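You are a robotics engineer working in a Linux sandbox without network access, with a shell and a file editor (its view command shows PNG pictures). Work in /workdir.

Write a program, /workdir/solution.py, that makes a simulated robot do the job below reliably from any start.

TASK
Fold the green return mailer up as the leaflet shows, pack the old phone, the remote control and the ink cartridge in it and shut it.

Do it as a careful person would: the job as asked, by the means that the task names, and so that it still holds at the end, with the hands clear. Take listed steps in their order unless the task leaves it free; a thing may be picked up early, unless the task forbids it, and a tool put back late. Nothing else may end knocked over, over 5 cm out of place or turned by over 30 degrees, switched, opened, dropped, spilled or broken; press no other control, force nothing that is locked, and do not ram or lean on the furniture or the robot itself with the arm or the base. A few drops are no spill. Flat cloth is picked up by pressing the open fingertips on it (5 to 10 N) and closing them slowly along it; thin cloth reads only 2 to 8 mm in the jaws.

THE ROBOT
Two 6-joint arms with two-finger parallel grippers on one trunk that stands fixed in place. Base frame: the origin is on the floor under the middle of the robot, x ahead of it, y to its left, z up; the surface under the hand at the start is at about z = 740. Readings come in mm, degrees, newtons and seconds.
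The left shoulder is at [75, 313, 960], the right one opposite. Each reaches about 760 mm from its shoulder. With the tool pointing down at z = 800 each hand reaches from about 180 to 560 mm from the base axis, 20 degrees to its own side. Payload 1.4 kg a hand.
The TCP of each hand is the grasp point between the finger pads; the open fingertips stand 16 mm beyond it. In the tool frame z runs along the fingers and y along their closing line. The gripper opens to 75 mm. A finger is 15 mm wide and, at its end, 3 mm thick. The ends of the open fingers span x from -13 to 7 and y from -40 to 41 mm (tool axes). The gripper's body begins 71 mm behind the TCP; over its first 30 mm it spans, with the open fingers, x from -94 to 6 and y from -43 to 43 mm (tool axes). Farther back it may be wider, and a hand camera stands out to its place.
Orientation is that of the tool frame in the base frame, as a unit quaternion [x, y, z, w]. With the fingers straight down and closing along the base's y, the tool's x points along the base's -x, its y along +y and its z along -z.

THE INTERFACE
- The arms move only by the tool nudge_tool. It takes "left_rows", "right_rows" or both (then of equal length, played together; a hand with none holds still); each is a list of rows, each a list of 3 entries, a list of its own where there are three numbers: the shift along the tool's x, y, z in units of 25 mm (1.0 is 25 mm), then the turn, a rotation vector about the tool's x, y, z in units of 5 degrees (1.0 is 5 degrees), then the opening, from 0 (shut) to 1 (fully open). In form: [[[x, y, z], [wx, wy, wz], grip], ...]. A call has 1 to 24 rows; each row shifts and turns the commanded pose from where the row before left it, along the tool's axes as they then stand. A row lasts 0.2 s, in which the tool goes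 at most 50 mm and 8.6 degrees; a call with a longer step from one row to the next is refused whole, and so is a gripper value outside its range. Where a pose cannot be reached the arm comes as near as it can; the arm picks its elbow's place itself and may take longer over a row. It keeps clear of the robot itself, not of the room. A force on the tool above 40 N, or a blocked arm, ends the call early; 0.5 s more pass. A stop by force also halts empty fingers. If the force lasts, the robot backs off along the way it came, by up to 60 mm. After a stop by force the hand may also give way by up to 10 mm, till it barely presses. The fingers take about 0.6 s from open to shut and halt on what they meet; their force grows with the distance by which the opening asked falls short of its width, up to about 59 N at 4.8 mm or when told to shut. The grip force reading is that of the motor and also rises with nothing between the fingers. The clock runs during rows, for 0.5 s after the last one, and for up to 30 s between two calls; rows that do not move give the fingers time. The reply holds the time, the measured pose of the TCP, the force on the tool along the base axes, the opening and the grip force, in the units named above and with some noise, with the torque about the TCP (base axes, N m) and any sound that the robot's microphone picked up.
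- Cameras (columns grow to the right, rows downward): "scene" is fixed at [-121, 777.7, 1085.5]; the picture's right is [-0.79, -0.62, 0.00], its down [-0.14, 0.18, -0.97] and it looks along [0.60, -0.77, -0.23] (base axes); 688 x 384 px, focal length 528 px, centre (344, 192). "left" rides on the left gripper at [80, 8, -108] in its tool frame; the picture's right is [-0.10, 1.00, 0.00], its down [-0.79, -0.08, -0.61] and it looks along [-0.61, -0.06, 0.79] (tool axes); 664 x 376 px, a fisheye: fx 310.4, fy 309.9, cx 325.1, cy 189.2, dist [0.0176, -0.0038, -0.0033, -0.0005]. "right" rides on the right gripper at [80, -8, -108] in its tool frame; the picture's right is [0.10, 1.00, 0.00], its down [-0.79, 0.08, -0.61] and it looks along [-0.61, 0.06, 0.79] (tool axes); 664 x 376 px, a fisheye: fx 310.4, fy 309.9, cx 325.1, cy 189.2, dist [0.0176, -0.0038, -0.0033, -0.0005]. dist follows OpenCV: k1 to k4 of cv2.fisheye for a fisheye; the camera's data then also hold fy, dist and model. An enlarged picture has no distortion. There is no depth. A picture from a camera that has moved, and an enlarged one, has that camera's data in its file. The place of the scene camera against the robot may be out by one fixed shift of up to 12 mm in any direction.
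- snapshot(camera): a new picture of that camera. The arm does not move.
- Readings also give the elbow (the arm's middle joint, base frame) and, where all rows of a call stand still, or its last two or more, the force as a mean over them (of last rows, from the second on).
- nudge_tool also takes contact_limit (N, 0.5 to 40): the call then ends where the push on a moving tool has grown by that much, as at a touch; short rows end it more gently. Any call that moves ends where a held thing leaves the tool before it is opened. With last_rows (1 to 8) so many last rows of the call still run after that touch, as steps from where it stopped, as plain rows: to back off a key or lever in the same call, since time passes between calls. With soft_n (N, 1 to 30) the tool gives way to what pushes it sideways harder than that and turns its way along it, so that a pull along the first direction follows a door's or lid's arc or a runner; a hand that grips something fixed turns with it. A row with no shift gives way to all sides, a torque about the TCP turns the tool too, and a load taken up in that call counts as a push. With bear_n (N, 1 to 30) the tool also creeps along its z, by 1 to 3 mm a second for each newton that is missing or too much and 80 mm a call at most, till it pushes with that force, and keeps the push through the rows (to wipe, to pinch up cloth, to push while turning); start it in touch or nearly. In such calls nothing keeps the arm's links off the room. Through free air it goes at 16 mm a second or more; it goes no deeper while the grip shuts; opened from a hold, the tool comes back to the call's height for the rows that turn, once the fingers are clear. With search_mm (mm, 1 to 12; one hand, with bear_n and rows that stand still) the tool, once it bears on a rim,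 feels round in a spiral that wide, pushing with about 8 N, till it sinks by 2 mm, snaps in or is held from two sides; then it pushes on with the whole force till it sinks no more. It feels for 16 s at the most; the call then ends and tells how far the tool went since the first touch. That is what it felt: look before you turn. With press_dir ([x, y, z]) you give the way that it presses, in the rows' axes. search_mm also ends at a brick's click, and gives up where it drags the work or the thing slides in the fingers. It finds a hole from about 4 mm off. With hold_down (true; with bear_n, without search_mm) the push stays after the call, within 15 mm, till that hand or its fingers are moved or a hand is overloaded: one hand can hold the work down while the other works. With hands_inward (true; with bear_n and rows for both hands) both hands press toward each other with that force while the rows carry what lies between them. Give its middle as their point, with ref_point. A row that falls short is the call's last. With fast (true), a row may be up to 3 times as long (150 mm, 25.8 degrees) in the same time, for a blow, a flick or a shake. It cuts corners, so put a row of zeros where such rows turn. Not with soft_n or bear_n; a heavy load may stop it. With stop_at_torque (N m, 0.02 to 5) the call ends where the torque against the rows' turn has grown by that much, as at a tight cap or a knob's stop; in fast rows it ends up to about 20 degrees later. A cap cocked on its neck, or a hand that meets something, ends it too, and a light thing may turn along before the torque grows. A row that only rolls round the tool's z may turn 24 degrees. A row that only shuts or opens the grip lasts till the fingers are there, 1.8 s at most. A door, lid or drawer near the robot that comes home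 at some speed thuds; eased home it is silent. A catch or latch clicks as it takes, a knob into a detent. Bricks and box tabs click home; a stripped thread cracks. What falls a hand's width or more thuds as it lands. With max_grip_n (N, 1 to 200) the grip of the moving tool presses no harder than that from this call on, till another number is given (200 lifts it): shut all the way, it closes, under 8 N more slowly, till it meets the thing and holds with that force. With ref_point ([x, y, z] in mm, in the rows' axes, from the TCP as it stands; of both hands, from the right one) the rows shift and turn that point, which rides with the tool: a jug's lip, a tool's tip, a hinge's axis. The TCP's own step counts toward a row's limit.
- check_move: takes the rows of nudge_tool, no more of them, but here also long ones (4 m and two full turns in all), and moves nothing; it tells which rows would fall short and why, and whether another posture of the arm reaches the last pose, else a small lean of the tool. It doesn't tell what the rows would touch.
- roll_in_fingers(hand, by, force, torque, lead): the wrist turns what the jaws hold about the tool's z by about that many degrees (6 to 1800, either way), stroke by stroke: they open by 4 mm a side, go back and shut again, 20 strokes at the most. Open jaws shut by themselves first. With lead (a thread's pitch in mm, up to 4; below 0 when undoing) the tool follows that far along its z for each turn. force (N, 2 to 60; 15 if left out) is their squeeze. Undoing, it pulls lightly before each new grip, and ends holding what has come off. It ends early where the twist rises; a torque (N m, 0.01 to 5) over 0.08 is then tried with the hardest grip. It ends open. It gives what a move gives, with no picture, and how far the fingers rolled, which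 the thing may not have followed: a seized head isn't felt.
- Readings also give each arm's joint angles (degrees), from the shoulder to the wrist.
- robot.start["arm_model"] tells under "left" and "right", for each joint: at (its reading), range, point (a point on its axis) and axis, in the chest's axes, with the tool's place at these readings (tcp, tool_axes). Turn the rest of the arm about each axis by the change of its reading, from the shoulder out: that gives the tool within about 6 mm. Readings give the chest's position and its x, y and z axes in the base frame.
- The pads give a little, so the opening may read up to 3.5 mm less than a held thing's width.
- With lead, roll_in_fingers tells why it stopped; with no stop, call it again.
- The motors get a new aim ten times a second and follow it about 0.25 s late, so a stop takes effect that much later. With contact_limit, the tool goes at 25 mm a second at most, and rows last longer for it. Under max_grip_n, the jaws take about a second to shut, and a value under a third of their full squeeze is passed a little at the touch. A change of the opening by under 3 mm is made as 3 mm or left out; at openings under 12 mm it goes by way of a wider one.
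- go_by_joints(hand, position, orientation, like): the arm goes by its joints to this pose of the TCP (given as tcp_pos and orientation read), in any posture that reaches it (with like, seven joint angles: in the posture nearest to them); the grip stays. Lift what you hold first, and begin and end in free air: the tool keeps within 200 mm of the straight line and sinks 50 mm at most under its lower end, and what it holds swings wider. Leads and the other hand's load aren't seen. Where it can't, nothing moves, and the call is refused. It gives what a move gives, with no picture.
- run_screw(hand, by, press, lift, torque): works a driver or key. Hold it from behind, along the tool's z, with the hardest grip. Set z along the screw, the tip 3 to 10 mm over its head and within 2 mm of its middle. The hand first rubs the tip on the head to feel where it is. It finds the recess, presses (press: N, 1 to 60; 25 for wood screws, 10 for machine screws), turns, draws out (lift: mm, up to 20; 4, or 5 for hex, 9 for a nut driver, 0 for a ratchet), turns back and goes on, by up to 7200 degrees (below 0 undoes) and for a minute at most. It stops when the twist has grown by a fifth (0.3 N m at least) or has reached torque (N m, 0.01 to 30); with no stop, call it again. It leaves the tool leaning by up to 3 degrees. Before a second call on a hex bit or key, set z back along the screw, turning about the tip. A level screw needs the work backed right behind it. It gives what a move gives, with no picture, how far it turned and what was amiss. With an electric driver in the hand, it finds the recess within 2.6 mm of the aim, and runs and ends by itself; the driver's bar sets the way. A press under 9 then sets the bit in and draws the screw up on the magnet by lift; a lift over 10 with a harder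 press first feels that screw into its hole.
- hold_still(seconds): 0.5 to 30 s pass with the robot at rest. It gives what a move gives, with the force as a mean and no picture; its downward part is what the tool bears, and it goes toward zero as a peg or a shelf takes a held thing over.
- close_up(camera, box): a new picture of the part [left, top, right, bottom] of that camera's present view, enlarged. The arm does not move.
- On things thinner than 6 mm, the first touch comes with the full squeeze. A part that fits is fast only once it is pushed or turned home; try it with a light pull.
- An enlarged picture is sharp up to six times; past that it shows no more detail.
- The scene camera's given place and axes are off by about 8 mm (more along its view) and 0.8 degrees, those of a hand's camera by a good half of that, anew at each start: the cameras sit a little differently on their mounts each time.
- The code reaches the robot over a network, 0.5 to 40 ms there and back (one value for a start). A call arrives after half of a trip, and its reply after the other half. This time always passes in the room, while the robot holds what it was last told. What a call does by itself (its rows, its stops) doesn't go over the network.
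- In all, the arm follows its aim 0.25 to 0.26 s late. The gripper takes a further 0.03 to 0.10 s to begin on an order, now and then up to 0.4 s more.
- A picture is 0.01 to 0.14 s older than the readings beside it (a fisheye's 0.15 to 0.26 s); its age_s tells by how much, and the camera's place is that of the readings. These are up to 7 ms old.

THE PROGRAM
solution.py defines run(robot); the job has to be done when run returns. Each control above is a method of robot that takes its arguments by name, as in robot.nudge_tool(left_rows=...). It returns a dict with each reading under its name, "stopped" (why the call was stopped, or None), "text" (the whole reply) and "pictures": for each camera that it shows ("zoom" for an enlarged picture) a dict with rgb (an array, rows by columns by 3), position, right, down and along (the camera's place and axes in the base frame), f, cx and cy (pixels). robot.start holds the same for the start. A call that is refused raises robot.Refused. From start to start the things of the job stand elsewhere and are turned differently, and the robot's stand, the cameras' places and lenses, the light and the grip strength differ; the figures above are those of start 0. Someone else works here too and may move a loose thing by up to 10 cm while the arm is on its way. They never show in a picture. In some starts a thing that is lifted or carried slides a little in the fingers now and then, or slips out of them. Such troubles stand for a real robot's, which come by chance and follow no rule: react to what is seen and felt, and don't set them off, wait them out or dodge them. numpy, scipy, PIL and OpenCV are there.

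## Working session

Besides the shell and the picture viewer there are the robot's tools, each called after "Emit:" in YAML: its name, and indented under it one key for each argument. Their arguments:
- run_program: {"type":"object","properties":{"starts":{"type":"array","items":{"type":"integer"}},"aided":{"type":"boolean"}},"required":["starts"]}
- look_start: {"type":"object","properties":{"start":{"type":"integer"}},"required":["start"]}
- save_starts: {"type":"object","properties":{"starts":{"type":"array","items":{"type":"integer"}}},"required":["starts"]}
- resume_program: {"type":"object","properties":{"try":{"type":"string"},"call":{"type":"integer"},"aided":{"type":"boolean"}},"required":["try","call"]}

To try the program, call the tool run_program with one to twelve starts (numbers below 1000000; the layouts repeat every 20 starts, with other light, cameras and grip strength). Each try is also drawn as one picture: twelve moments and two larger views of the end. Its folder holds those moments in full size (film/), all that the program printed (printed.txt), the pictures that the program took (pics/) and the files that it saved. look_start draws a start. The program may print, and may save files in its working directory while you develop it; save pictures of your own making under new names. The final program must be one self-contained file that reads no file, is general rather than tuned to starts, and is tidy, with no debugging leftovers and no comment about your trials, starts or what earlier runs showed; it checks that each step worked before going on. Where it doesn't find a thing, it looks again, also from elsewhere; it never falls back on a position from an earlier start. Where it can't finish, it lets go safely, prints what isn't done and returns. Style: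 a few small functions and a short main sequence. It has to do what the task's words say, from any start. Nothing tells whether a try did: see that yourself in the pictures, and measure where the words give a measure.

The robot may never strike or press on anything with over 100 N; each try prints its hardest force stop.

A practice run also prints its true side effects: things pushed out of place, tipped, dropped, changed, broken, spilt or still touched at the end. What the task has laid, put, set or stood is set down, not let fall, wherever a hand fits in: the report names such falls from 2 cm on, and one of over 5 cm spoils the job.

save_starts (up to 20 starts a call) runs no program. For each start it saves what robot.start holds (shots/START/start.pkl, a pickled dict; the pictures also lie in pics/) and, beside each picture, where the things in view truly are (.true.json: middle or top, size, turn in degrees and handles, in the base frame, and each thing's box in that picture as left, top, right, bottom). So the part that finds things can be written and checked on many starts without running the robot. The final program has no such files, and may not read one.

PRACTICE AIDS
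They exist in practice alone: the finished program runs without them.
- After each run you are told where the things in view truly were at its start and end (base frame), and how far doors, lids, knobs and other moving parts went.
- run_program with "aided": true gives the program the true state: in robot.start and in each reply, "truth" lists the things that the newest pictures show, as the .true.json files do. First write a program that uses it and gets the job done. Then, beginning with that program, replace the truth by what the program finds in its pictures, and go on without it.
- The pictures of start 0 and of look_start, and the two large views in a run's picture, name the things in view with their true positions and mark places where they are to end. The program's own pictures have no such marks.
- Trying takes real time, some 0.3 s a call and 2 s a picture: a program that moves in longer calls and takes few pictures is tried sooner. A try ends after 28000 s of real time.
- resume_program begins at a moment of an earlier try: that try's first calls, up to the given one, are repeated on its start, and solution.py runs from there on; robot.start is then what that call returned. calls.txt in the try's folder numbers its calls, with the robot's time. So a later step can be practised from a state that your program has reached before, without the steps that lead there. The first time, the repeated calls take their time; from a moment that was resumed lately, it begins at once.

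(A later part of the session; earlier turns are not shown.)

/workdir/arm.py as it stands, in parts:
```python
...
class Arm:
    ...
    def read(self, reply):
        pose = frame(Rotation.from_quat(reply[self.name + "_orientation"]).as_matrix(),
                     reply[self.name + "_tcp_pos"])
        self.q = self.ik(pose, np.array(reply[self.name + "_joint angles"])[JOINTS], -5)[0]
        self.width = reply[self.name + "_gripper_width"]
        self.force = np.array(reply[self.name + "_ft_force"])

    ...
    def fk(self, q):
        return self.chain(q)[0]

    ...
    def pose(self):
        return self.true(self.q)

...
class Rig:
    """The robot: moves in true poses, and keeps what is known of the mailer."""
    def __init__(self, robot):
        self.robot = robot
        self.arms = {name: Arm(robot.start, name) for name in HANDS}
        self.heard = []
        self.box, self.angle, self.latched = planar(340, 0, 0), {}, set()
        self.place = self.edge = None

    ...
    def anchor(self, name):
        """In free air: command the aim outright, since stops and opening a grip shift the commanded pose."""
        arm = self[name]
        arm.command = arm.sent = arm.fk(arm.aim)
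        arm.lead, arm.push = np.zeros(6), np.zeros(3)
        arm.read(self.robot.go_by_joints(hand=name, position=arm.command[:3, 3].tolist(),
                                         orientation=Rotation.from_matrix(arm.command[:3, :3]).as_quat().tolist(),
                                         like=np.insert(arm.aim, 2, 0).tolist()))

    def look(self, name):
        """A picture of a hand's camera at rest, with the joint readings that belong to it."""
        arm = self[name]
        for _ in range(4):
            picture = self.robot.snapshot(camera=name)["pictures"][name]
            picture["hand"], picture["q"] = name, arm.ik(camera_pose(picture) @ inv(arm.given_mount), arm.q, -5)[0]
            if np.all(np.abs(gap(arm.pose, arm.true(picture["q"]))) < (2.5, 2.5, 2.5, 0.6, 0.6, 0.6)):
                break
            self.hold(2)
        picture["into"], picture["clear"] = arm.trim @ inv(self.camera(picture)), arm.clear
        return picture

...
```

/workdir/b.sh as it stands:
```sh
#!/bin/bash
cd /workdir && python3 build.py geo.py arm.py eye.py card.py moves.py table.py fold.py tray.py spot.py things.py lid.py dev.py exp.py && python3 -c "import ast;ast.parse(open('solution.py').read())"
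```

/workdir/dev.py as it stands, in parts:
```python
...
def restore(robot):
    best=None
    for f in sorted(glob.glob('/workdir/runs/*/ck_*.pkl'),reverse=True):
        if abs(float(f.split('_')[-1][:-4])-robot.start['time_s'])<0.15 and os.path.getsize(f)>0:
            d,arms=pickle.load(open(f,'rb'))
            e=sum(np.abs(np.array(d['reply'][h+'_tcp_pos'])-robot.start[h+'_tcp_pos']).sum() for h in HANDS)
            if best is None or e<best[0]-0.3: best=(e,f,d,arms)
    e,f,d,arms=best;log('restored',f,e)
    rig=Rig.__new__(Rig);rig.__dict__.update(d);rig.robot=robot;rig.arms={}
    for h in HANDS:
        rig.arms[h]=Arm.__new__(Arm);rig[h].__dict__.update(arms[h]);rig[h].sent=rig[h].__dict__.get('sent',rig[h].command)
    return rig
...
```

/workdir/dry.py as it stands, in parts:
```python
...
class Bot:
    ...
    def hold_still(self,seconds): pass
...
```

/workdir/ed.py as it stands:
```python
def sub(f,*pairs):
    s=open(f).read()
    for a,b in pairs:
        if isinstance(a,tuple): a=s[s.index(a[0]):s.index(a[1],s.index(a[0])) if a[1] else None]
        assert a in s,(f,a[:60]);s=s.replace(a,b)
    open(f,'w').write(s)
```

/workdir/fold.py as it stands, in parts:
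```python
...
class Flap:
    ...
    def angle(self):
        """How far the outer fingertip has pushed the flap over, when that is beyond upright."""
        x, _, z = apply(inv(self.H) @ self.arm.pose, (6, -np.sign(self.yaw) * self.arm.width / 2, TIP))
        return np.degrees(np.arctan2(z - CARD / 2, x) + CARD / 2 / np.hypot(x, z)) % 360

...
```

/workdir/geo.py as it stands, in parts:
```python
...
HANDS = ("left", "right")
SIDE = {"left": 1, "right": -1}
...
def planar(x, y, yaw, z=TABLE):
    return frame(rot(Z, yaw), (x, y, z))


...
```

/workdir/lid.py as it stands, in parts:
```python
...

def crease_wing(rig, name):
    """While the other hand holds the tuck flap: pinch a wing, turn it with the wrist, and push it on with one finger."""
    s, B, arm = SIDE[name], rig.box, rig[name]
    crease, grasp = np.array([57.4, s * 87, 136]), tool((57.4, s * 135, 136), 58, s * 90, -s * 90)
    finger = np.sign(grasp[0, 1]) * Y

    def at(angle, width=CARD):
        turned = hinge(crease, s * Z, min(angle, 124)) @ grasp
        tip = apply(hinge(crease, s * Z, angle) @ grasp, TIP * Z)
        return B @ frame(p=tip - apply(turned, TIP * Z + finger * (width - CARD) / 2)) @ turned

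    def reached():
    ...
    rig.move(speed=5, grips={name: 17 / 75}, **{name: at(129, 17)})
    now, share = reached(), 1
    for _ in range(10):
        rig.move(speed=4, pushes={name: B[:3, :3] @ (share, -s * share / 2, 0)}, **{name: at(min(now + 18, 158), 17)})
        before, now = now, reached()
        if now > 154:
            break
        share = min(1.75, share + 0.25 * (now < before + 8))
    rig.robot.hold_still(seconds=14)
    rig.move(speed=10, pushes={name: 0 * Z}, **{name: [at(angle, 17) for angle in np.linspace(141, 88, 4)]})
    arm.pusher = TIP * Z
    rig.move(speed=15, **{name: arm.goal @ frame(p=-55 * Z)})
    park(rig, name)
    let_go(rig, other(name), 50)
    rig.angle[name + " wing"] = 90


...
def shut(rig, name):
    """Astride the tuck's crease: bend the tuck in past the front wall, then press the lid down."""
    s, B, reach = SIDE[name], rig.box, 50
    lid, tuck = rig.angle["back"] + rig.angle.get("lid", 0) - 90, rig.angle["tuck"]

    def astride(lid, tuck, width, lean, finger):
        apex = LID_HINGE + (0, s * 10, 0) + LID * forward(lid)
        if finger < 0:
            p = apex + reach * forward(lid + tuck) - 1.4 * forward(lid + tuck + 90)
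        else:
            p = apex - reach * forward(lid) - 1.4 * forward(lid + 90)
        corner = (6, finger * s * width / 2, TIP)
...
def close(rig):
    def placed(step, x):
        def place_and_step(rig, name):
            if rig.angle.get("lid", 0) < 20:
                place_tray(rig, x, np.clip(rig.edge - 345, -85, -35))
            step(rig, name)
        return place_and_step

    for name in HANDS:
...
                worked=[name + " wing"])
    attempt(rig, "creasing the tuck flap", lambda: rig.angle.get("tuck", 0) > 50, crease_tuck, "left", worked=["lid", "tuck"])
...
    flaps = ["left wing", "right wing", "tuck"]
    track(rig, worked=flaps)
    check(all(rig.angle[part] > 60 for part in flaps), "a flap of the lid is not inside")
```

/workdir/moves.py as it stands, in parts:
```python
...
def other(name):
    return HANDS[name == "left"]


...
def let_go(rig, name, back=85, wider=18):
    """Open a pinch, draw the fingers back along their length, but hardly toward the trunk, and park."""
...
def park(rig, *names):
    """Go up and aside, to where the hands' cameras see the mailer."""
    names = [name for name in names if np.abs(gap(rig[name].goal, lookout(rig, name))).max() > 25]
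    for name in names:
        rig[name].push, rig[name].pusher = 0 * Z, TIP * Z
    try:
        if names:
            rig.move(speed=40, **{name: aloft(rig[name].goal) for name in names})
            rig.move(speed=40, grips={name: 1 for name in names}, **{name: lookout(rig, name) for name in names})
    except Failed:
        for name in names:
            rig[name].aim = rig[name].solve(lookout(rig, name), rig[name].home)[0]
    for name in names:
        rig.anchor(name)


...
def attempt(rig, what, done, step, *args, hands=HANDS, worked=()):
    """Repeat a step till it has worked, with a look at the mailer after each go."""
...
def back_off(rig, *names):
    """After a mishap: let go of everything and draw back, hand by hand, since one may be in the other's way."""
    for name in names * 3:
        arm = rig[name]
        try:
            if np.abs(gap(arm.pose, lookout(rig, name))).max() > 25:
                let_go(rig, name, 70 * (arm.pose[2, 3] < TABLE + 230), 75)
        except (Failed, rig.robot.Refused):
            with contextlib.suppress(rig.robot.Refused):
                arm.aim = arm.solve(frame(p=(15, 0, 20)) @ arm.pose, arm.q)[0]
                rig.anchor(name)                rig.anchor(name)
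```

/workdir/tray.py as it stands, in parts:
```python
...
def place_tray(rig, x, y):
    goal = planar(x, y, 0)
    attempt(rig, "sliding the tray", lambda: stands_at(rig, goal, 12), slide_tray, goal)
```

```bash
cd /workdir && python3 - <<'E'
from ed import sub
sub('moves.py',("rig.anchor(name)                rig.anchor(name)","rig.anchor(name)"))
sub('arm.py',(("        arm.command = arm.sent = arm.fk(arm.aim)\n        arm.lead","    def look("),'''        pose = arm.fk(arm.aim)
        arm.read(self.robot.go_by_joints(hand=name, position=pose[:3, 3].tolist(), like=np.insert(arm.aim, 2, 0).tolist(),
                                         orientation=Rotation.from_matrix(pose[:3, :3]).as_quat().tolist()))
        arm.command, arm.sent, arm.lead, arm.push = pose, pose, np.zeros(6), np.zeros(3)

'''),
("self.box, self.angle, self.latched = planar(340, 0, 0), {}, set()","self.box, self.angle, self.latched, self.creased = planar(340, 0, 0), {}, set(), set()"))
sub('lid.py',("""    rig.robot.hold_still(seconds=14)
""","""    rig.robot.hold_still(seconds=14)
    rig.creased.add(name)
"""),
("""        attempt(rig, "creasing the %s wing" % name, lambda: rig.angle.get(name + " wing", 0) > 79, placed(crease_wing, 366), name,
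                worked=[name + " wing"])
""","""        wing = name + " wing"
        attempt(rig, "creasing the " + wing, lambda: name in rig.creased and rig.angle[wing] > 62, placed(crease_wing, 366), name,
                worked=[wing])
"""),
("""    rig.robot.hold_still(seconds=14)
    rig.creased.add(name)
""","""    rig.robot.hold_still(seconds=14)
    rig.creased.add(name)
    rig.angle[name + " wing"] = 90
"""),
("""    let_go(rig, other(name), 50)
    rig.angle[name + " wing"] = 90
""","""    let_go(rig, other(name), 50)
"""))
sub('dev.py',("rig=Rig.__new__(Rig);","rig=Rig.__new__(Rig);rig.creased=set();"))
E
sed -n '/^def close/,$p' lid.py; ./b.sh
```

```text
def close(rig):
    def placed(step, x):
        def place_and_step(rig, name):
            if rig.angle.get("lid", 0) < 20:
                place_tray(rig, x, np.clip(rig.edge - 345, -85, -35))
            step(rig, name)
        return place_and_step

    for name in HANDS:
        wing = name + " wing"
        attempt(rig, "creasing the " + wing, lambda: name in rig.creased and rig.angle[wing] > 62, placed(crease_wing, 366), name,
                worked=[wing])
    attempt(rig, "creasing the tuck flap", lambda: rig.angle.get("tuck", 0) > 50, crease_tuck, "left", worked=["lid", "tuck"])
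    attempt(rig, "shutting the lid", lambda: rig.angle["lid"] > 85, placed(shut, 362), "left", worked=["lid", "tuck"])
    flaps = ["left wing", "right wing", "tuck"]
    track(rig, worked=flaps)
    check(all(rig.angle[part] > 60 for part in flaps), "a flap of the lid is not inside")
```

```bash
cd /workdir && python3 - <<'E'
from ed import sub
sub('lid.py',(("    def placed(step, x):","    for name in HANDS:\n        wing"),""),
("placed(crease_wing, 366), name,\n                worked=[wing])","crease_wing, name, worked=[wing])"),
("placed(shut, 362)","shut"),
("def crease_wing(rig, name):",'''def make_room(rig):
    """Bring the open mailer to where both arms reach its lid and keep away from what stands beside the table."""
    if rig.angle.get("lid", 0) < 20:
        place_tray(rig, 364, np.clip(rig.edge - 345, -85, -35))


def crease_wing(rig, name):'''),
("    s, B, arm = SIDE[name], rig.box, rig[name]\n","    make_room(rig)\n    s, B, arm = SIDE[name], rig.box, rig[name]\n"),
("    s, B, reach = SIDE[name], rig.box, 50\n","    make_room(rig)\n    s, B, reach = SIDE[name], rig.box, 50\n"))
E
./b.sh
```

```text
(no output)
```

Emit:
run_program:
  starts: [122,125,127,131,139,132,124,136,134,133]
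  aided: true

```text
start 122: the program ran to its end; ended at 1286 s after 1338 calls; force stops 0; side effects: none; picture: runs/087_start122/film.png
truly, at the start (base frame, mm): green return mailer middle [355.0, -13.0, 741.0], turned -114.0 degrees; old phone middle [601.0, -368.0, 748.0], turned -53.0 degrees; green return mailer inside top [359.0, -15.0, 743.0], turned -114.0 degrees; remote control middle [576.0, 179.0, 748.0], turned -107.0 degrees; ink cartridge middle [332.0, 256.0, 748.0], turned 120.0 degrees; green return mailer left front ear middle [320.0, 133.0, 741.0], turned to -0.0 degrees (shut 90.0, open 0.0); green return mailer right outer wall middle [301.0, -137.0, 741.0], turned to -0.0 degrees (shut 90.0, open 0.0); green return mailer right wall top middle [285.0, -174.0, 741.0], turned to 0.0 degrees (shut 90.0, open 0.0); green return mailer right inner wall middle [269.0, -209.0, 741.0], turned to 0.0 degrees (shut 90.0, open 0.0); green return mailer left outer wall middle [409.0, 110.0, 741.0], turned to -0.0 degrees (shut 90.0, open 0.0); green return mailer right back ear middle [391.0, -160.0, 741.0], turned to 0.0 degrees (shut 90.0, open 0.0); green return mailer front wall middle [270.0, 24.0, 741.0], turned to -0.0 degrees (shut 90.0, open 0.0); green return mailer right front ear middle [223.0, -87.0, 741.0], turned to -0.0 degrees (shut 90.0, open 0.0); green return mailer left wall top middle [425.0, 147.0, 741.0], turned to 0.0 degrees (shut 90.0, open 0.0); green return mailer left inner wall middle [441.0, 183.0, 741.0], turned to 0.0 degrees (shut 90.0, open 0.0); green return mailer back wall middle [440.0, -51.0, 741.0], turned to -0.0 degrees (shut 90.0, open 0.0)
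truly, at the end (base frame, mm): green return mailer left wall top middle [366.0, 67.0, 815.0], turned to 89.9 degrees (shut 90.0, open 0.0); green return mailer right wall top middle [372.0, -123.0, 815.0], turned to 88.3 degrees (shut 90.0, open 0.0); green return mailer left outer wall middle [366.0, 70.0, 778.0], turned to 89.6 degrees (shut 90.0, open 0.0); green return mailer right outer wall middle [372.0, -127.0, 778.0], turned to 89.6 degrees (shut 90.0, open 0.0); green return mailer left lid wing middle [368.0, 59.0, 785.0], turned to 90.4 degrees (shut 90.0, open 0.0); green return mailer left inner wall middle [366.0, 63.0, 779.0], turned to 89.6 degrees (shut 90.0, open 0.0); green return mailer right inner wall middle [372.0, -120.0, 779.0], turned to 91.1 degrees (shut 90.0, open 0.0); green return mailer lid middle [369.0, -28.0, 812.0], turned to 91.4 degrees (shut 90.0, open 0.0); green return mailer front wall middle [312.0, -30.0, 778.0], turned to 89.3 degrees (shut 90.0, open 0.0); bottle cap middle [528.0, 472.0, 734.0], turned -94.0 degrees
truly, parts that move: green return mailer left front ear turns from 90 (shut) to 0 (open) degrees: -0 at the start, -5.6 to 151 on the way, 89.5 at the end; green return mailer right outer wall turns from 90 (shut) to 0 (open) degrees: -0 at the start, -0.1 to 90.4 on the way, 89.6 at the end; green return mailer right wall top turns from 90 (shut) to 0 (open) degrees: 0 at the start, -0.6 to 91.3 on the way, 88.3 at the end; green return mailer right inner wall turns from 90 (shut) to 0 (open) degrees: 0 at the start, -0.1 to 133.7 on the way, 91.1 at the end; green return mailer left outer wall turns from 90 (shut) to 0 (open) degrees: -0 at the start, -0.1 to 90.4 on the way, 89.6 at the end; green return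 mailer right back ear turns from 90 (shut) to 0 (open) degrees: 0 at the start, 0 to 152.4 on the way, 89.5 at the end; green return mailer front wall turns from 90 (shut) to 0 (open) degrees: -0 at the start, -0 to 137.8 on the way, 89.3 at the end; green return mailer right front ear turns from 90 (shut) to 0 (open) degrees: -0 at the start, -5.6 to 149.3 on the way, 89.5 at the end

start 125: the program ran to its end; ended at 1270 s after 1326 calls; force stops 0; side effects: none; picture: runs/087_start125/film.png
truly, at the start (base frame, mm): green return mailer middle [303.0, 58.0, 741.0], turned -92.0 degrees; old phone middle [527.0, -242.0, 748.0], turned -64.0 degrees; green return mailer inside top [307.0, 57.0, 743.0], turned -92.0 degrees; remote control middle [517.0, 308.0, 748.0], turned -3.0 degrees; ink cartridge middle [599.0, 212.0, 748.0], turned -90.0 degrees; green return mailer right outer wall middle [298.0, -77.0, 741.0], turned to -0.0 degrees (shut 90.0, open 0.0); green return mailer right wall top middle [297.0, -117.0, 741.0], turned to 0.0 degrees (shut 90.0, open 0.0); green return mailer right front ear middle [207.0, -59.0, 741.0], turned to -0.0 degrees (shut 90.0, open 0.0); green return mailer right inner wall middle [295.0, -156.0, 741.0], turned to 0.0 degrees (shut 90.0, open 0.0); green return mailer right back ear middle [390.0, -66.0, 741.0], turned to 0.0 degrees (shut 90.0, open 0.0); green return mailer front wall middle [211.0, 61.0, 741.0], turned to -0.0 degrees (shut 90.0, open 0.0); green return mailer back wall middle [397.0, 54.0, 741.0], turned to -0.0 degrees (shut 90.0, open 0.0); green return mailer right lid wing middle [483.0, -63.0, 741.0], turned to 0.0 degrees (shut 90.0, open 0.0); green return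 mailer lid middle [488.0, 51.0, 741.0], turned to -0.0 degrees (shut 90.0, open 0.0); green return mailer left front ear middle [216.0, 181.0, 741.0], turned to -0.0 degrees (shut 90.0, open 0.0); green return mailer left outer wall middle [308.0, 192.0, 741.0], turned to -0.0 degrees (shut 90.0, open 0.0)
truly, at the end (base frame, mm): green return mailer left wall top middle [356.0, 63.0, 815.0], turned to 88.0 degrees (shut 90.0, open 0.0); green return mailer right wall top middle [375.0, -126.0, 815.0], turned to 89.2 degrees (shut 90.0, open 0.0); green return mailer left outer wall middle [356.0, 67.0, 778.0], turned to 89.6 degrees (shut 90.0, open 0.0); green return mailer right outer wall middle [376.0, -129.0, 778.0], turned to 89.6 degrees (shut 90.0, open 0.0); green return mailer left lid wing middle [359.0, 55.0, 785.0], turned to 91.9 degrees (shut 90.0, open 0.0); green return mailer left inner wall middle [357.0, 60.0, 779.0], turned to 91.4 degrees (shut 90.0, open 0.0); green return mailer right inner wall middle [375.0, -122.0, 779.0], turned to 90.2 degrees (shut 90.0, open 0.0); green return mailer lid middle [366.0, -31.0, 812.0], turned to 91.4 degrees (shut 90.0, open 0.0); green return mailer front wall middle [309.0, -37.0, 778.0], turned to 89.3 degrees (shut 90.0, open 0.0)
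truly, parts that move: green return mailer right outer wall turns from 90 (shut) to 0 (open) degrees: -0 at the start, -0.1 to 90.4 on the way, 89.6 at the end; green return mailer right wall top turns from 90 (shut) to 0 (open) degrees: 0 at the start, -0.5 to 90.8 on the way, 89.2 at the end; green return mailer right front ear turns from 90 (shut) to 0 (open) degrees: -0 at the start, -5.4 to 150.4 on the way, 89.5 at the end; green return mailer right inner wall turns from 90 (shut) to 0 (open) degrees: 0 at the start, 0 to 139.6 on the way, 90.2 at the end; green return mailer right back ear turns from 90 (shut) to 0 (open) degrees: 0 at the start, 0 to 153.5 on the way, 89.5 at the end; green return mailer front wall turns from 90 (shut) to 0 (open) degrees: -0 at the start, -0 to 137.7 on the way, 89.3 at the end; green return mailer back wall turns from 90 (shut) to 0 (open) degrees: -0 at the start, -0.1 to 91.1 on the way, 91 at the end; green return mailer right lid wing turns from 90 (shut) to 0 (open) degrees: 0 at the start, 0 to 154 on the way, 92 at the end

start 127: the program ran to its end; ended at 1438 s after 1447 calls; force stops 0; side effects: none; picture: runs/087_start127/film.png
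truly, at the start (base frame, mm): green return mailer middle [264.0, 58.0, 741.0], turned -95.0 degrees; old phone middle [537.0, -281.0, 748.0], turned 79.0 degrees; green return mailer inside top [268.0, 57.0, 743.0], turned -95.0 degrees; remote control middle [474.0, 246.0, 748.0], turned -80.0 degrees; ink cartridge middle [591.0, 260.0, 748.0], turned -15.0 degrees; green return mailer right outer wall middle [252.0, -77.0, 741.0], turned to -0.0 degrees (shut 90.0, open 0.0); green return mailer right wall top middle [248.0, -116.0, 741.0], turned to 0.0 degrees (shut 90.0, open 0.0); green return mailer right inner wall middle [245.0, -155.0, 741.0], turned to 0.0 degrees (shut 90.0, open 0.0); green return mailer right back ear middle [345.0, -70.0, 741.0], turned to 0.0 degrees (shut 90.0, open 0.0); green return mailer right front ear middle [162.0, -54.0, 741.0], turned to -0.0 degrees (shut 90.0, open 0.0); green return mailer back wall middle [357.0, 49.0, 741.0], turned to -0.0 degrees (shut 90.0, open 0.0); green return mailer front wall middle [172.0, 66.0, 741.0], turned to -0.0 degrees (shut 90.0, open 0.0); green return mailer right lid wing middle [437.0, -73.0, 741.0], turned to 0.0 degrees (shut 90.0, open 0.0); green return mailer left inner wall middle [284.0, 271.0, 741.0], turned to 0.0 degrees (shut 90.0, open 0.0); green return mailer lid middle [448.0, 41.0, 741.0], turned to -0.0 degrees (shut 90.0, open 0.0); green return mailer left wall top middle [280.0, 232.0, 741.0], turned to 0.0 degrees (shut 90.0, open 0.0)
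truly, at the end (base frame, mm): green return mailer left wall top middle [342.0, 58.0, 815.0], turned to 87.3 degrees (shut 90.0, open 0.0); green return mailer right wall top middle [357.0, -131.0, 815.0], turned to 88.8 degrees (shut 90.0, open 0.0); green return mailer left outer wall middle [342.0, 62.0, 778.0], turned to 89.6 degrees (shut 90.0, open 0.0); green return mailer left inner wall middle [343.0, 55.0, 779.0], turned to 92.1 degrees (shut 90.0, open 0.0); green return mailer right outer wall middle [357.0, -135.0, 778.0], turned to 89.6 degrees (shut 90.0, open 0.0); green return mailer right inner wall middle [357.0, -128.0, 779.0], turned to 90.6 degrees (shut 90.0, open 0.0); green return mailer lid middle [350.0, -37.0, 812.0], turned to 91.4 degrees (shut 90.0, open 0.0); green return mailer front wall middle [293.0, -41.0, 778.0], turned to 89.3 degrees (shut 90.0, open 0.0); bottle cap middle [528.0, 472.0, 734.0], turned -94.0 degrees
truly, parts that move: green return mailer right outer wall turns from 90 (shut) to 0 (open) degrees: -0 at the start, -0.2 to 90.4 on the way, 89.6 at the end; green return mailer right wall top turns from 90 (shut) to 0 (open) degrees: 0 at the start, -0.6 to 90 on the way, 88.8 at the end; green return mailer right inner wall turns from 90 (shut) to 0 (open) degrees: 0 at the start, -0.1 to 138.5 on the way, 90.6 at the end; green return mailer right back ear turns from 90 (shut) to 0 (open) degrees: 0 at the start, 0 to 153.1 on the way, 89.5 at the end; green return mailer right front ear turns from 90 (shut) to 0 (open) degrees: -0 at the start, -6.6 to 150.9 on the way, 89.5 at the end; green return mailer back wall turns from 90 (shut) to 0 (open) degrees: -0 at the start, -0.1 to 91.1 on the way, 91 at the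 end; green return mailer front wall turns from 90 (shut) to 0 (open) degrees: -0 at the start, -0 to 138.4 on the way, 89.3 at the end; green return mailer right lid wing turns from 90 (shut) to 0 (open) degrees: 0 at the start, -0.5 to 150.3 on the way, 89.7 at the end

start 131: the program ran to its end; ended at 1323 s after 1389 calls; force stops 1, the hardest at 40 N; side effects: none; picture: runs/087_start131/film.png
truly, at the start (base frame, mm): green return mailer middle [383.0, -56.0, 741.0], turned -125.0 degrees; old phone middle [651.0, -279.0, 748.0], turned -20.0 degrees; green return mailer inside top [386.0, -58.0, 743.0], turned -125.0 degrees; remote control middle [487.0, 238.0, 748.0], turned -98.0 degrees; ink cartridge middle [611.0, 208.0, 748.0], turned -76.0 degrees; green return mailer right outer wall middle [305.0, -166.0, 741.0], turned to -0.0 degrees (shut 90.0, open 0.0); green return mailer right wall top middle [282.0, -198.0, 741.0], turned to 0.0 degrees (shut 90.0, open 0.0); green return mailer right front ear middle [238.0, -101.0, 741.0], turned to -0.0 degrees (shut 90.0, open 0.0); green return mailer right inner wall middle [259.0, -230.0, 741.0], turned to 0.0 degrees (shut 90.0, open 0.0); green return mailer right back ear middle [388.0, -207.0, 741.0], turned to 0.0 degrees (shut 90.0, open 0.0); green return mailer front wall middle [307.0, -2.0, 741.0], turned to -0.0 degrees (shut 90.0, open 0.0); green return mailer back wall middle [459.0, -110.0, 741.0], turned to -0.0 degrees (shut 90.0, open 0.0); green return mailer right lid wing middle [467.0, -255.0, 741.0], turned to 0.0 degrees (shut 90.0, open 0.0); green return mailer lid middle [533.0, -163.0, 741.0], turned to -0.0 degrees (shut 90.0, open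 0.0); green return mailer left front ear middle [378.0, 95.0, 741.0], turned to -0.0 degrees (shut 90.0, open 0.0); green return mailer left outer wall middle [461.0, 54.0, 741.0], turned to -0.0 degrees (shut 90.0, open 0.0)
truly, at the end (base frame, mm): green return mailer right wall top middle [366.0, -131.0, 815.0], turned to 89.9 degrees (shut 90.0, open 0.0); green return mailer left wall top middle [356.0, 59.0, 815.0], turned to 87.5 degrees (shut 90.0, open 0.0); green return mailer right outer wall middle [366.0, -134.0, 778.0], turned to 89.6 degrees (shut 90.0, open 0.0); green return mailer right lid wing middle [367.0, -122.0, 785.0], turned to 91.0 degrees (shut 90.0, open 0.0); green return mailer left outer wall middle [356.0, 63.0, 778.0], turned to 89.6 degrees (shut 90.0, open 0.0); green return mailer right inner wall middle [366.0, -127.0, 779.0], turned to 89.5 degrees (shut 90.0, open 0.0); green return mailer left inner wall middle [356.0, 56.0, 779.0], turned to 91.9 degrees (shut 90.0, open 0.0); green return mailer lid middle [361.0, -36.0, 812.0], turned to 91.4 degrees (shut 90.0, open 0.0); green return mailer front wall middle [304.0, -39.0, 778.0], turned to 89.3 degrees (shut 90.0, open 0.0)
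truly, parts that move: green return mailer right outer wall turns from 90 (shut) to 0 (open) degrees: -0 at the start, -0.1 to 90.4 on the way, 89.6 at the end; green return mailer right wall top turns from 90 (shut) to 0 (open) degrees: 0 at the start, -0.5 to 90.9 on the way, 89.9 at the end; green return mailer right front ear turns from 90 (shut) to 0 (open) degrees: -0 at the start, -6.3 to 150.4 on the way, 89.5 at the end; green return mailer right inner wall turns from 90 (shut) to 0 (open) degrees: 0 at the start, -0.1 to 138.7 on the way, 89.5 at the end; green return mailer right back ear turns from 90 (shut) to 0 (open) degrees: 0 at the start, -0.1 to 152.9 on the way, 89.5 at the end; green return mailer front wall turns from 90 (shut) to 0 (open) degrees: -0 at the start, -0 to 138.2 on the way, 89.3 at the end; green return mailer back wall turns from 90 (shut) to 0 (open) degrees: -0 at the start, -0.1 to 91.1 on the way, 91 at the end; green return mailer right lid wing turns from 90 (shut) to 0 (open) degrees: 0 at the start, 0 to 152.6 on the way, 91 at the end

start 139: the program ran to its end; ended at 1323 s after 1350 calls; force stops 0; side effects: none; picture: runs/087_start139/film.png
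truly, at the start (base frame, mm): green return mailer middle [309.0, 106.0, 741.0], turned -114.0 degrees; old phone middle [610.0, -220.0, 748.0], turned 175.0 degrees; green return mailer inside top [312.0, 105.0, 743.0], turned -114.0 degrees; remote control middle [559.0, 303.0, 748.0], turned -148.0 degrees; ink cartridge middle [720.0, 293.0, 748.0], turned 167.0 degrees; green return mailer right outer wall middle [253.0, -17.0, 741.0], turned to -0.0 degrees (shut 90.0, open 0.0); green return mailer right wall top middle [237.0, -53.0, 741.0], turned to 0.0 degrees (shut 90.0, open 0.0); green return mailer right back ear middle [343.0, -41.0, 741.0], turned to 0.0 degrees (shut 90.0, open 0.0); green return mailer right inner wall middle [221.0, -89.0, 741.0], turned to 0.0 degrees (shut 90.0, open 0.0); green return mailer right front ear middle [176.0, 34.0, 741.0], turned to -0.0 degrees (shut 90.0, open 0.0); green return mailer back wall middle [394.0, 68.0, 741.0], turned to -0.0 degrees (shut 90.0, open 0.0); green return mailer right lid wing middle [430.0, -73.0, 741.0], turned to 0.0 degrees (shut 90.0, open 0.0); green return mailer left front ear middle [274.0, 254.0, 741.0], turned to -0.0 degrees (shut 90.0, open 0.0); green return mailer front wall middle [224.0, 145.0, 741.0], turned to -0.0 degrees (shut 90.0, open 0.0); green return mailer left outer wall middle [364.0, 230.0, 741.0], turned to -0.0 degrees (shut 90.0, open 0.0); green return mailer left wall top middle [380.0, 266.0, 741.0], turned to 0.0 degrees (shut 90.0, open 0.0)
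truly, at the end (base frame, mm): green return mailer left wall top middle [355.0, 58.0, 815.0], turned to 88.6 degrees (shut 90.0, open 0.0); green return mailer right wall top middle [371.0, -132.0, 815.0], turned to 88.3 degrees (shut 90.0, open 0.0); green return mailer left outer wall middle [355.0, 61.0, 778.0], turned to 89.6 degrees (shut 90.0, open 0.0); green return mailer left lid wing middle [358.0, 49.0, 785.0], turned to 91.6 degrees (shut 90.0, open 0.0); green return mailer left inner wall middle [356.0, 54.0, 779.0], turned to 90.8 degrees (shut 90.0, open 0.0); green return mailer right outer wall middle [371.0, -135.0, 778.0], turned to 89.6 degrees (shut 90.0, open 0.0); green return mailer right lid wing middle [372.0, -122.0, 785.0], turned to 92.2 degrees (shut 90.0, open 0.0); green return mailer right inner wall middle [371.0, -128.0, 779.0], turned to 91.1 degrees (shut 90.0, open 0.0); green return mailer lid middle [364.0, -37.0, 812.0], turned to 91.4 degrees (shut 90.0, open 0.0); green return mailer front wall middle [307.0, -41.0, 778.0], turned to 89.3 degrees (shut 90.0, open 0.0)
truly, parts that move: green return mailer right outer wall turns from 90 (shut) to 0 (open) degrees: -0 at the start, -0.1 to 90.4 on the way, 89.6 at the end; green return mailer right wall top turns from 90 (shut) to 0 (open) degrees: 0 at the start, -0.6 to 90 on the way, 88.3 at the end; green return mailer right back ear turns from 90 (shut) to 0 (open) degrees: 0 at the start, -0.1 to 153.2 on the way, 89.5 at the end; green return mailer right inner wall turns from 90 (shut) to 0 (open) degrees: 0 at the start, 0 to 141 on the way, 91.1 at the end; green return mailer right front ear turns from 90 (shut) to 0 (open) degrees: -0 at the start, -8.1 to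 150.5 on the way, 89.5 at the end; green return mailer back wall turns from 90 (shut) to 0 (open) degrees: -0 at the start, -0.1 to 91.1 on the way, 91 at the end; green return mailer right lid wing turns from 90 (shut) to 0 (open) degrees: 0 at the start, -0.3 to 154.4 on the way, 92.2 at the end; green return mailer left front ear turns from 90 (shut) to 0 (open) degrees: -0 at the start, -8.1 to 151 on the way, 89.5 at the end

start 132: the program ran to its end; ended at 394 s after 513 calls; force stops 0; side effects: none; picture: runs/087_start132/film.png
truly, at the start (base frame, mm): green return mailer middle [249.0, 7.0, 741.0], turned -91.0 degrees; old phone middle [491.0, -282.0, 748.0], turned 36.0 degrees; green return mailer inside top [253.0, 7.0, 743.0], turned -91.0 degrees; remote control middle [571.0, 182.0, 748.0], turned -111.0 degrees; ink cartridge middle [495.0, 278.0, 748.0], turned 58.0 degrees; green return mailer right back ear middle [338.0, -114.0, 741.0], turned to 0.0 degrees (shut 90.0, open 0.0); green return mailer right outer wall middle [246.0, -128.0, 741.0], turned to -0.0 degrees (shut 90.0, open 0.0); green return mailer back wall middle [342.0, 6.0, 741.0], turned to -0.0 degrees (shut 90.0, open 0.0); green return mailer right wall top middle [245.0, -167.0, 741.0], turned to 0.0 degrees (shut 90.0, open 0.0); green return mailer right lid wing middle [430.0, -110.0, 741.0], turned to 0.0 degrees (shut 90.0, open 0.0); green return mailer right inner wall middle [245.0, -207.0, 741.0], turned to 0.0 degrees (shut 90.0, open 0.0); green return mailer lid middle [433.0, 4.0, 741.0], turned to -0.0 degrees (shut 90.0, open 0.0); green return mailer right front ear middle [155.0, -111.0, 741.0], turned to -0.0 degrees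 (shut 90.0, open 0.0); green return mailer front wall middle [156.0, 9.0, 741.0], turned to -0.0 degrees (shut 90.0, open 0.0); green return mailer left back ear middle [342.0, 126.0, 741.0], turned to 0.0 degrees (shut 90.0, open 0.0); green return mailer tuck flap middle [521.0, 3.0, 741.0], turned to -0.0 degrees (shut 90.0, open 0.0)
truly, at the end (base frame, mm): green return mailer middle [332.0, -15.0, 742.0], turned -113.0 degrees; old phone middle [485.0, -291.0, 748.0], turned 46.0 degrees; green return mailer inside top [336.0, -17.0, 743.0], turned -113.0 degrees; remote control middle [571.0, 182.0, 748.0], turned -111.0 degrees; ink cartridge middle [495.0, 278.0, 748.0], turned 58.0 degrees; green return mailer left front ear middle [297.0, 130.0, 756.0], turned to 0.0 degrees (shut 90.0, open 0.0); green return mailer right inner wall middle [249.0, -212.0, 742.0], turned to -0.0 degrees (shut 90.0, open 0.0); green return mailer left inner wall middle [415.0, 182.0, 742.0], turned to -0.0 degrees (shut 90.0, open 0.0); green return mailer right wall top middle [264.0, -176.0, 742.0], turned to 0.3 degrees (shut 90.0, open 0.0); green return mailer left wall top middle [400.0, 146.0, 742.0], turned to 0.2 degrees (shut 90.0, open 0.0); green return mailer right back ear middle [370.0, -162.0, 742.0], turned to 0.0 degrees (shut 90.0, open 0.0); green return mailer right outer wall middle [280.0, -140.0, 742.0], turned to 0.1 degrees (shut 90.0, open 0.0); green return mailer left outer wall middle [385.0, 109.0, 742.0], turned to 0.2 degrees (shut 90.0, open 0.0); green return mailer right lid wing middle [457.0, -192.0, 742.0], turned to 0.1 degrees (shut 90.0, open 0.0); green return mailer right front ear middle [204.0, -92.0, 756.0], turned to 0.0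 degrees (shut 90.0, open 0.0); green return mailer front wall middle [249.0, 20.0, 756.0], turned to 23.8 degrees (shut 90.0, open 0.0)
truly, parts that move: green return mailer right back ear turns from 90 (shut) to 0 (open) degrees: 0 at the start, 0 to 0.1 on the way, 0 at the end; green return mailer right outer wall turns from 90 (shut) to 0 (open) degrees: -0 at the start, -0.1 to 0.1 on the way, 0.1 at the end; green return mailer back wall turns from 90 (shut) to 0 (open) degrees: -0 at the start, -0.6 to -0 on the way, -0.1 at the end; green return mailer right wall top turns from 90 (shut) to 0 (open) degrees: 0 at the start, 0 to 0.5 on the way, 0.3 at the end; green return mailer right lid wing turns from 90 (shut) to 0 (open) degrees: 0 at the start, 0 to 0.1 on the way, 0.1 at the end; green return mailer right inner wall turns from 90 (shut) to 0 (open) degrees: 0 at the start, 0 to 0 on the way, -0 at the end; green return mailer lid turns from 90 (shut) to 0 (open) degrees: -0 at the start, -0 to -0 on the way, 0 at the end; green return mailer right front ear turns from 90 (shut) to 0 (open) degrees: -0 at the start, -0 to -0 on the way, 0 at the end

start 124: the program ran to its end; ended at 1413 s after 1440 calls; force stops 0; side effects: none; picture: runs/087_start124/film.png
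truly, at the start (base frame, mm): green return mailer middle [380.0, -180.0, 741.0], turned -65.0 degrees; old phone middle [570.0, -357.0, 748.0], turned -164.0 degrees; green return mailer inside top [384.0, -178.0, 743.0], turned -65.0 degrees; remote control middle [659.0, 109.0, 748.0], turned -158.0 degrees; ink cartridge middle [497.0, 125.0, 748.0], turned -62.0 degrees; green return mailer front wall middle [296.0, -219.0, 741.0], turned to -0.0 degrees (shut 90.0, open 0.0); green return mailer right front ear middle [347.0, -327.0, 741.0], turned to -0.0 degrees (shut 90.0, open 0.0); bottle cap middle [578.0, 422.0, 734.0], turned -94.0 degrees; green return mailer right outer wall middle [437.0, -302.0, 741.0], turned to -0.0 degrees (shut 90.0, open 0.0); bottle cap middle [578.0, 547.0, 734.0], turned -4.0 degrees; green return mailer left front ear middle [247.0, -109.0, 741.0], turned to -0.0 degrees (shut 90.0, open 0.0); green return mailer right wall top middle [454.0, -339.0, 741.0], turned to 0.0 degrees (shut 90.0, open 0.0); green return mailer right inner wall middle [470.0, -374.0, 741.0], turned to 0.0 degrees (shut 90.0, open 0.0); green return mailer left outer wall middle [324.0, -57.0, 741.0], turned to -0.0 degrees (shut 90.0, open 0.0); green return mailer back wall middle [465.0, -141.0, 741.0], turned to -0.0 degrees (shut 90.0, open 0.0); green return mailer right back ear middle [514.0, -251.0, 741.0], turned to 0.0 degrees (shut 90.0, open 0.0)
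truly, at the end (base frame, mm): green return mailer left wall top middle [355.0, 39.0, 815.0], turned to 89.0 degrees (shut 90.0, open 0.0); green return mailer right wall top middle [368.0, -151.0, 814.0], turned to 90.4 degrees (shut 90.0, open 0.0); green return mailer left outer wall middle [354.0, 42.0, 778.0], turned to 89.6 degrees (shut 90.0, open 0.0); green return mailer left lid wing middle [357.0, 30.0, 785.0], turned to 92.4 degrees (shut 90.0, open 0.0); green return mailer left inner wall middle [355.0, 35.0, 779.0], turned to 90.5 degrees (shut 90.0, open 0.0); green return mailer right outer wall middle [368.0, -154.0, 778.0], turned to 89.6 degrees (shut 90.0, open 0.0); green return mailer right inner wall middle [367.0, -147.0, 779.0], turned to 89.0 degrees (shut 90.0, open 0.0); green return mailer lid middle [361.0, -56.0, 812.0], turned to 91.4 degrees (shut 90.0, open 0.0); green return mailer front wall middle [304.0, -60.0, 778.0], turned to 89.3 degrees (shut 90.0, open 0.0); green return mailer back wall middle [417.0, -52.0, 778.0], turned to 91.0 degrees (shut 90.0, open 0.0); bottle cap middle [578.0, 422.0, 734.0], turned -94.0 degrees
truly, parts that move: green return mailer front wall turns from 90 (shut) to 0 (open) degrees: -0 at the start, -0 to 137.6 on the way, 89.3 at the end; green return mailer right front ear turns from 90 (shut) to 0 (open) degrees: -0 at the start, -5.2 to 150.3 on the way, 89.5 at the end; green return mailer right outer wall turns from 90 (shut) to 0 (open) degrees: -0 at the start, -0.1 to 90.3 on the way, 89.6 at the end; green return mailer left front ear turns from 90 (shut) to 0 (open) degrees: -0 at the start, -5.2 to 151.2 on the way, 89.5 at the end; green return mailer right wall top turns from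 90 (shut) to 0 (open) degrees: 0 at the start, -0.5 to 92.8 on the way, 90.4 at the end; green return mailer right inner wall turns from 90 (shut) to 0 (open) degrees: 0 at the start, 0 to 134.6 on the way, 89 at the end; green return mailer left outer wall turns from 90 (shut) to 0 (open) degrees: -0 at the start, -0.2 to 90.4 on the way, 89.6 at the end; green return mailer back wall turns from 90 (shut) to 0 (open) degrees: -0 at the start, -0.1 to 91.1 on the way, 91 at the end

start 136: the program ran to its end; ended at 1375 s after 1485 calls; force stops 0; side effects: none; picture: runs/087_start136/film.png
truly, at the start (base frame, mm): green return mailer middle [374.0, -157.0, 741.0], turned -74.0 degrees; old phone middle [514.0, -398.0, 748.0], turned 128.0 degrees; green return mailer inside top [378.0, -155.0, 743.0], turned -74.0 degrees; remote control middle [582.0, 76.0, 748.0], turned 66.0 degrees; ink cartridge middle [478.0, 102.0, 748.0], turned -3.0 degrees; green return mailer front wall middle [285.0, -181.0, 741.0], turned to -0.0 degrees (shut 90.0, open 0.0); bottle cap middle [578.0, 497.0, 734.0], turned -4.0 degrees; bottle cap middle [578.0, 372.0, 734.0], turned -94.0 degrees; green return mailer left front ear middle [254.0, -65.0, 741.0], turned to -0.0 degrees (shut 90.0, open 0.0); green return mailer right front ear middle [318.0, -297.0, 741.0], turned to -0.0 degrees (shut 90.0, open 0.0); green return mailer left outer wall middle [338.0, -27.0, 741.0], turned to -0.0 degrees (shut 90.0, open 0.0); green return mailer right outer wall middle [411.0, -287.0, 741.0], turned to -0.0 degrees (shut 90.0, open 0.0); microfibre cloth middle [704.0, 489.0, 951.0], its own corners [[538.0, 659.0, 951.0], [536.0, 335.0, 952.0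], [859.0, 327.0, 951.0], [861.0, 650.0, 953.0]], 100% lying open; green return mailer back wall middle [464.0, -132.0, 741.0], turned to -0.0 degrees (shut 90.0, open 0.0); green return mailer left wall top middle [328.0, 12.0, 741.0], turned to 0.0 degrees (shut 90.0, open 0.0); green return mailer right wall top middle [421.0, -325.0, 741.0], turned to 0.0 degrees (shut 90.0, open 0.0)
truly, at the end (base frame, mm): green return mailer middle [384.0, -89.0, 741.0], turned -92.0 degrees; old phone middle [399.0, -98.0, 751.0], turned 178.0 degrees; green return mailer inside top [388.0, -89.0, 743.0], turned -92.0 degrees; remote control middle [395.0, -94.0, 783.0], turned -3.0 degrees; ink cartridge middle [395.0, -90.0, 767.0], turned -1.0 degrees; green return mailer left lid wing middle [415.0, -3.0, 868.0], turned to 90.3 degrees (shut 90.0, open 0.0); green return mailer right lid wing middle [410.0, -181.0, 869.0], turned to 81.9 degrees (shut 90.0, open 0.0); green return mailer left wall top middle [387.0, 6.0, 815.0], turned to 89.3 degrees (shut 90.0, open 0.0); green return mailer right wall top middle [381.0, -184.0, 815.0], turned to 86.6 degrees (shut 90.0, open 0.0); green return mailer left outer wall middle [387.0, 9.0, 778.0], turned to 89.6 degrees (shut 90.0, open 0.0); green return mailer right outer wall middle [381.0, -188.0, 778.0], turned to 89.6 degrees (shut 90.0, open 0.0); green return mailer left inner wall middle [387.0, 2.0, 779.0], turned to 90.1 degrees (shut 90.0, open 0.0); green return mailer right inner wall middle [381.0, -180.0, 779.0], turned to 92.8 degrees (shut 90.0, open 0.0); green return mailer tuck flap middle [439.0, -91.0, 957.0], turned to -0.9 degrees (shut 90.0, open 0.0); green return mailer lid middle [440.0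, -91.0, 869.0], turned to 1.0 degrees (shut 90.0, open 0.0); green return mailer front wall middle [327.0, -87.0, 778.0], turned to 89.6 degrees (shut 90.0, open 0.0)
truly, parts that move: green return mailer front wall turns from 90 (shut) to 0 (open) degrees: -0 at the start, -0 to 138.2 on the way, 89.6 at the end; green return mailer left front ear turns from 90 (shut) to 0 (open) degrees: -0 at the start, -6.4 to 150.7 on the way, 89.5 at the end; green return mailer right front ear turns from 90 (shut) to 0 (open) degrees: -0 at the start, -6.4 to 150.2 on the way, 89.5 at the end; green return mailer left outer wall turns from 90 (shut) to 0 (open) degrees: -0 at the start, -0.1 to 90.4 on the way, 89.6 at the end; green return mailer right outer wall turns from 90 (shut) to 0 (open) degrees: -0 at the start, -0.1 to 90.4 on the way, 89.6 at the end; green return mailer back wall turns from 90 (shut) to 0 (open) degrees: -0 at the start, -0.1 to 91.1 on the way, 90 at the end; green return mailer left wall top turns from 90 (shut) to 0 (open) degrees: 0 at the start, -0.6 to 91.4 on the way, 89.3 at the end; green return mailer right wall top turns from 90 (shut) to 0 (open) degrees: 0 at the start, -0.6 to 89.5 on the way, 86.6 at the end

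start 134: the program ran to its end; ended at 1356 s after 1414 calls; force stops 0; side effects: none; picture: runs/087_start134/film.png
truly, at the start (base frame, mm): green return mailer middle [347.0, -88.0, 741.0], turned -109.0 degrees; old phone middle [657.0, -249.0, 748.0], turned -16.0 degrees; green return mailer inside top [351.0, -89.0, 743.0], turned -109.0 degrees; remote control middle [639.0, 39.0, 748.0], turned 158.0 degrees; ink cartridge middle [544.0, 209.0, 748.0], turned 110.0 degrees; green return mailer front wall middle [260.0, -57.0, 741.0], turned to -0.0 degrees (shut 90.0, open 0.0); green return mailer right outer wall middle [302.0, -215.0, 741.0], turned to -0.0 degrees (shut 90.0, open 0.0); green return mailer left front ear middle [301.0, 56.0, 741.0], turned to -0.0 degrees (shut 90.0, open 0.0); green return mailer right front ear middle [221.0, -170.0, 741.0], turned to -0.0 degrees (shut 90.0, open 0.0); green return mailer right wall top middle [289.0, -253.0, 741.0], turned to 0.0 degrees (shut 90.0, open 0.0); green return mailer back wall middle [435.0, -119.0, 741.0], turned to -0.0 degrees (shut 90.0, open 0.0); green return mailer right back ear middle [394.0, -232.0, 741.0], turned to 0.0 degrees (shut 90.0, open 0.0); green return mailer right inner wall middle [276.0, -290.0, 741.0], turned to 0.0 degrees (shut 90.0, open 0.0); green return mailer left outer wall middle [392.0, 40.0, 741.0], turned to -0.0 degrees (shut 90.0, open 0.0); green return mailer left wall top middle [406.0, 77.0, 741.0], turned to 0.0 degrees (shut 90.0, open 0.0); green return mailer left inner wall middle [419.0, 114.0, 741.0], turned to 0.0 degrees (shut 90.0, open 0.0)
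truly, at the end (base frame, mm): green return mailer left wall top middle [351.0, 35.0, 815.0], turned to 88.2 degrees (shut 90.0, open 0.0); green return mailer right wall top middle [362.0, -155.0, 815.0], turned to 87.8 degrees (shut 90.0, open 0.0); green return mailer right outer wall middle [362.0, -159.0, 778.0], turned to 89.6 degrees (shut 90.0, open 0.0); green return mailer left outer wall middle [351.0, 38.0, 778.0], turned to 89.6 degrees (shut 90.0, open 0.0); green return mailer left lid wing middle [353.0, 26.0, 785.0], turned to 90.4 degrees (shut 90.0, open 0.0); green return mailer right inner wall middle [362.0, -152.0, 779.0], turned to 91.7 degrees (shut 90.0, open 0.0); green return mailer left inner wall middle [351.0, 31.0, 779.0], turned to 91.3 degrees (shut 90.0, open 0.0); green return mailer lid middle [357.0, -60.0, 812.0], turned to 91.4 degrees (shut 90.0, open 0.0); green return mailer front wall middle [300.0, -64.0, 778.0], turned to 89.3 degrees (shut 90.0, open 0.0); bottle cap middle [578.0, 422.0, 734.0], turned -94.0 degrees
truly, parts that move: green return mailer front wall turns from 90 (shut) to 0 (open) degrees: -0 at the start, -0 to 139.3 on the way, 89.3 at the end; green return mailer right outer wall turns from 90 (shut) to 0 (open) degrees: -0 at the start, -0.1 to 90.4 on the way, 89.6 at the end; green return mailer left front ear turns from 90 (shut) to 0 (open) degrees: -0 at the start, -8.5 to 150.5 on the way, 89.5 at the end; green return mailer right front ear turns from 90 (shut) to 0 (open) degrees: -0 at the start, -8.5 to 149.8 on the way, 89.5 at the end; green return mailer right wall top turns from 90 (shut) to 0 (open) degrees: 0 at the start, -1.5 to 90.5 on the way, 87.8 at the end; green return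 mailer back wall turns from 90 (shut) to 0 (open) degrees: -0 at the start, -0.1 to 91.1 on the way, 91 at the end; green return mailer right back ear turns from 90 (shut) to 0 (open) degrees: 0 at the start, 0 to 151.3 on the way, 89.5 at the end; green return mailer right inner wall turns from 90 (shut) to 0 (open) degrees: 0 at the start, 0 to 135.9 on the way, 91.7 at the end

start 133: the program ran to its end; ended at 1529 s after 1609 calls; force stops 2, the hardest at 40 N; side effects: none; picture: runs/087_start133/film.png
truly, at the start (base frame, mm): green return mailer middle [357.0, -55.0, 741.0], turned -72.0 degrees; old phone middle [597.0, -285.0, 748.0], turned -162.0 degrees; green return mailer inside top [361.0, -54.0, 743.0], turned -72.0 degrees; remote control middle [613.0, 179.0, 748.0], turned 102.0 degrees; ink cartridge middle [744.0, 264.0, 748.0], turned 149.0 degrees; green return mailer left wall top middle [302.0, 111.0, 741.0], turned to 0.0 degrees (shut 90.0, open 0.0); green return mailer left inner wall middle [290.0, 148.0, 741.0], turned to 0.0 degrees (shut 90.0, open 0.0); green return mailer left outer wall middle [315.0, 73.0, 741.0], turned to -0.0 degrees (shut 90.0, open 0.0); green return mailer left back ear middle [406.0, 88.0, 741.0], turned to 0.0 degrees (shut 90.0, open 0.0); green return mailer front wall middle [269.0, -85.0, 741.0], turned to -0.0 degrees (shut 90.0, open 0.0); green return mailer left front ear middle [232.0, 30.0, 741.0], turned to -0.0 degrees (shut 90.0, open 0.0); green return mailer right front ear middle [308.0, -198.0, 741.0], turned to -0.0 degrees (shut 90.0, open 0.0); green return mailer right outer wall middle [400.0, -183.0, 741.0], turned to -0.0 degrees (shut 90.0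, open 0.0); green return mailer right wall top middle [412.0, -221.0, 741.0], turned to 0.0 degrees (shut 90.0, open 0.0); green return mailer back wall middle [446.0, -26.0, 741.0], turned to -0.0 degrees (shut 90.0, open 0.0); green return mailer left lid wing middle [496.0, 111.0, 741.0], turned to 0.0 degrees (shut 90.0, open 0.0)
truly, at the end (base frame, mm): green return mailer middle [367.0, -4.0, 741.0], turned -87.0 degrees; old phone middle [382.0, -12.0, 751.0], turned -176.0 degrees; green return mailer inside top [371.0, -4.0, 743.0], turned -87.0 degrees; remote control middle [384.0, -9.0, 767.0], turned 3.0 degrees; ink cartridge middle [745.0, 264.0, 748.0], turned 149.0 degrees; green return mailer left lid wing middle [419.0, 113.0, 869.0], turned to -0.1 degrees (shut 90.0, open 0.0); green return mailer right lid wing middle [431.0, -115.0, 869.0], turned to -1.2 degrees (shut 90.0, open 0.0); green return mailer left wall top middle [362.0, 91.0, 815.0], turned to 88.7 degrees (shut 90.0, open 0.0); green return mailer right wall top middle [371.0, -99.0, 815.0], turned to 89.6 degrees (shut 90.0, open 0.0); green return mailer right front ear middle [339.0, -100.0, 777.0], turned to 89.5 degrees (shut 90.0, open 0.0); green return mailer left outer wall middle [362.0, 95.0, 778.0], turned to 89.6 degrees (shut 90.0, open 0.0); green return mailer right outer wall middle [371.0, -102.0, 778.0], turned to 89.6 degrees (shut 90.0, open 0.0); green return mailer left inner wall middle [362.0, 87.0, 779.0], turned to 90.7 degrees (shut 90.0, open 0.0); green return mailer right inner wall middle [371.0, -95.0, 779.0], turned to 89.8 degrees (shut 90.0, open 0.0); green return mailer tuck flap middle [426.0, -1.0, 957.0], turned to 0.0 degrees (shut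 90.0, open 0.0); green return mailer lid middle [425.0, -1.0, 869.0], turned to -0.0 degrees (shut 90.0, open 0.0)
truly, parts that move: green return mailer left wall top turns from 90 (shut) to 0 (open) degrees: 0 at the start, -0.6 to 89.8 on the way, 88.7 at the end; green return mailer left inner wall turns from 90 (shut) to 0 (open) degrees: 0 at the start, -0.1 to 138.6 on the way, 90.7 at the end; green return mailer left outer wall turns from 90 (shut) to 0 (open) degrees: -0 at the start, -0.1 to 90.4 on the way, 89.6 at the end; green return mailer left back ear turns from 90 (shut) to 0 (open) degrees: 0 at the start, 0 to 152.1 on the way, 89.5 at the end; green return mailer front wall turns from 90 (shut) to 0 (open) degrees: -0 at the start, -0 to 137.5 on the way, 89.1 at the end; green return mailer left front ear turns from 90 (shut) to 0 (open) degrees: -0 at the start, -5.1 to 150.4 on the way, 89.5 at the end; green return mailer right front ear turns from 90 (shut) to 0 (open) degrees: -0 at the start, -5.1 to 150.3 on the way, 89.5 at the end; green return mailer right outer wall turns from 90 (shut) to 0 (open) degrees: -0 at the start, -0.2 to 90.4 on the way, 89.6 at the end
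```

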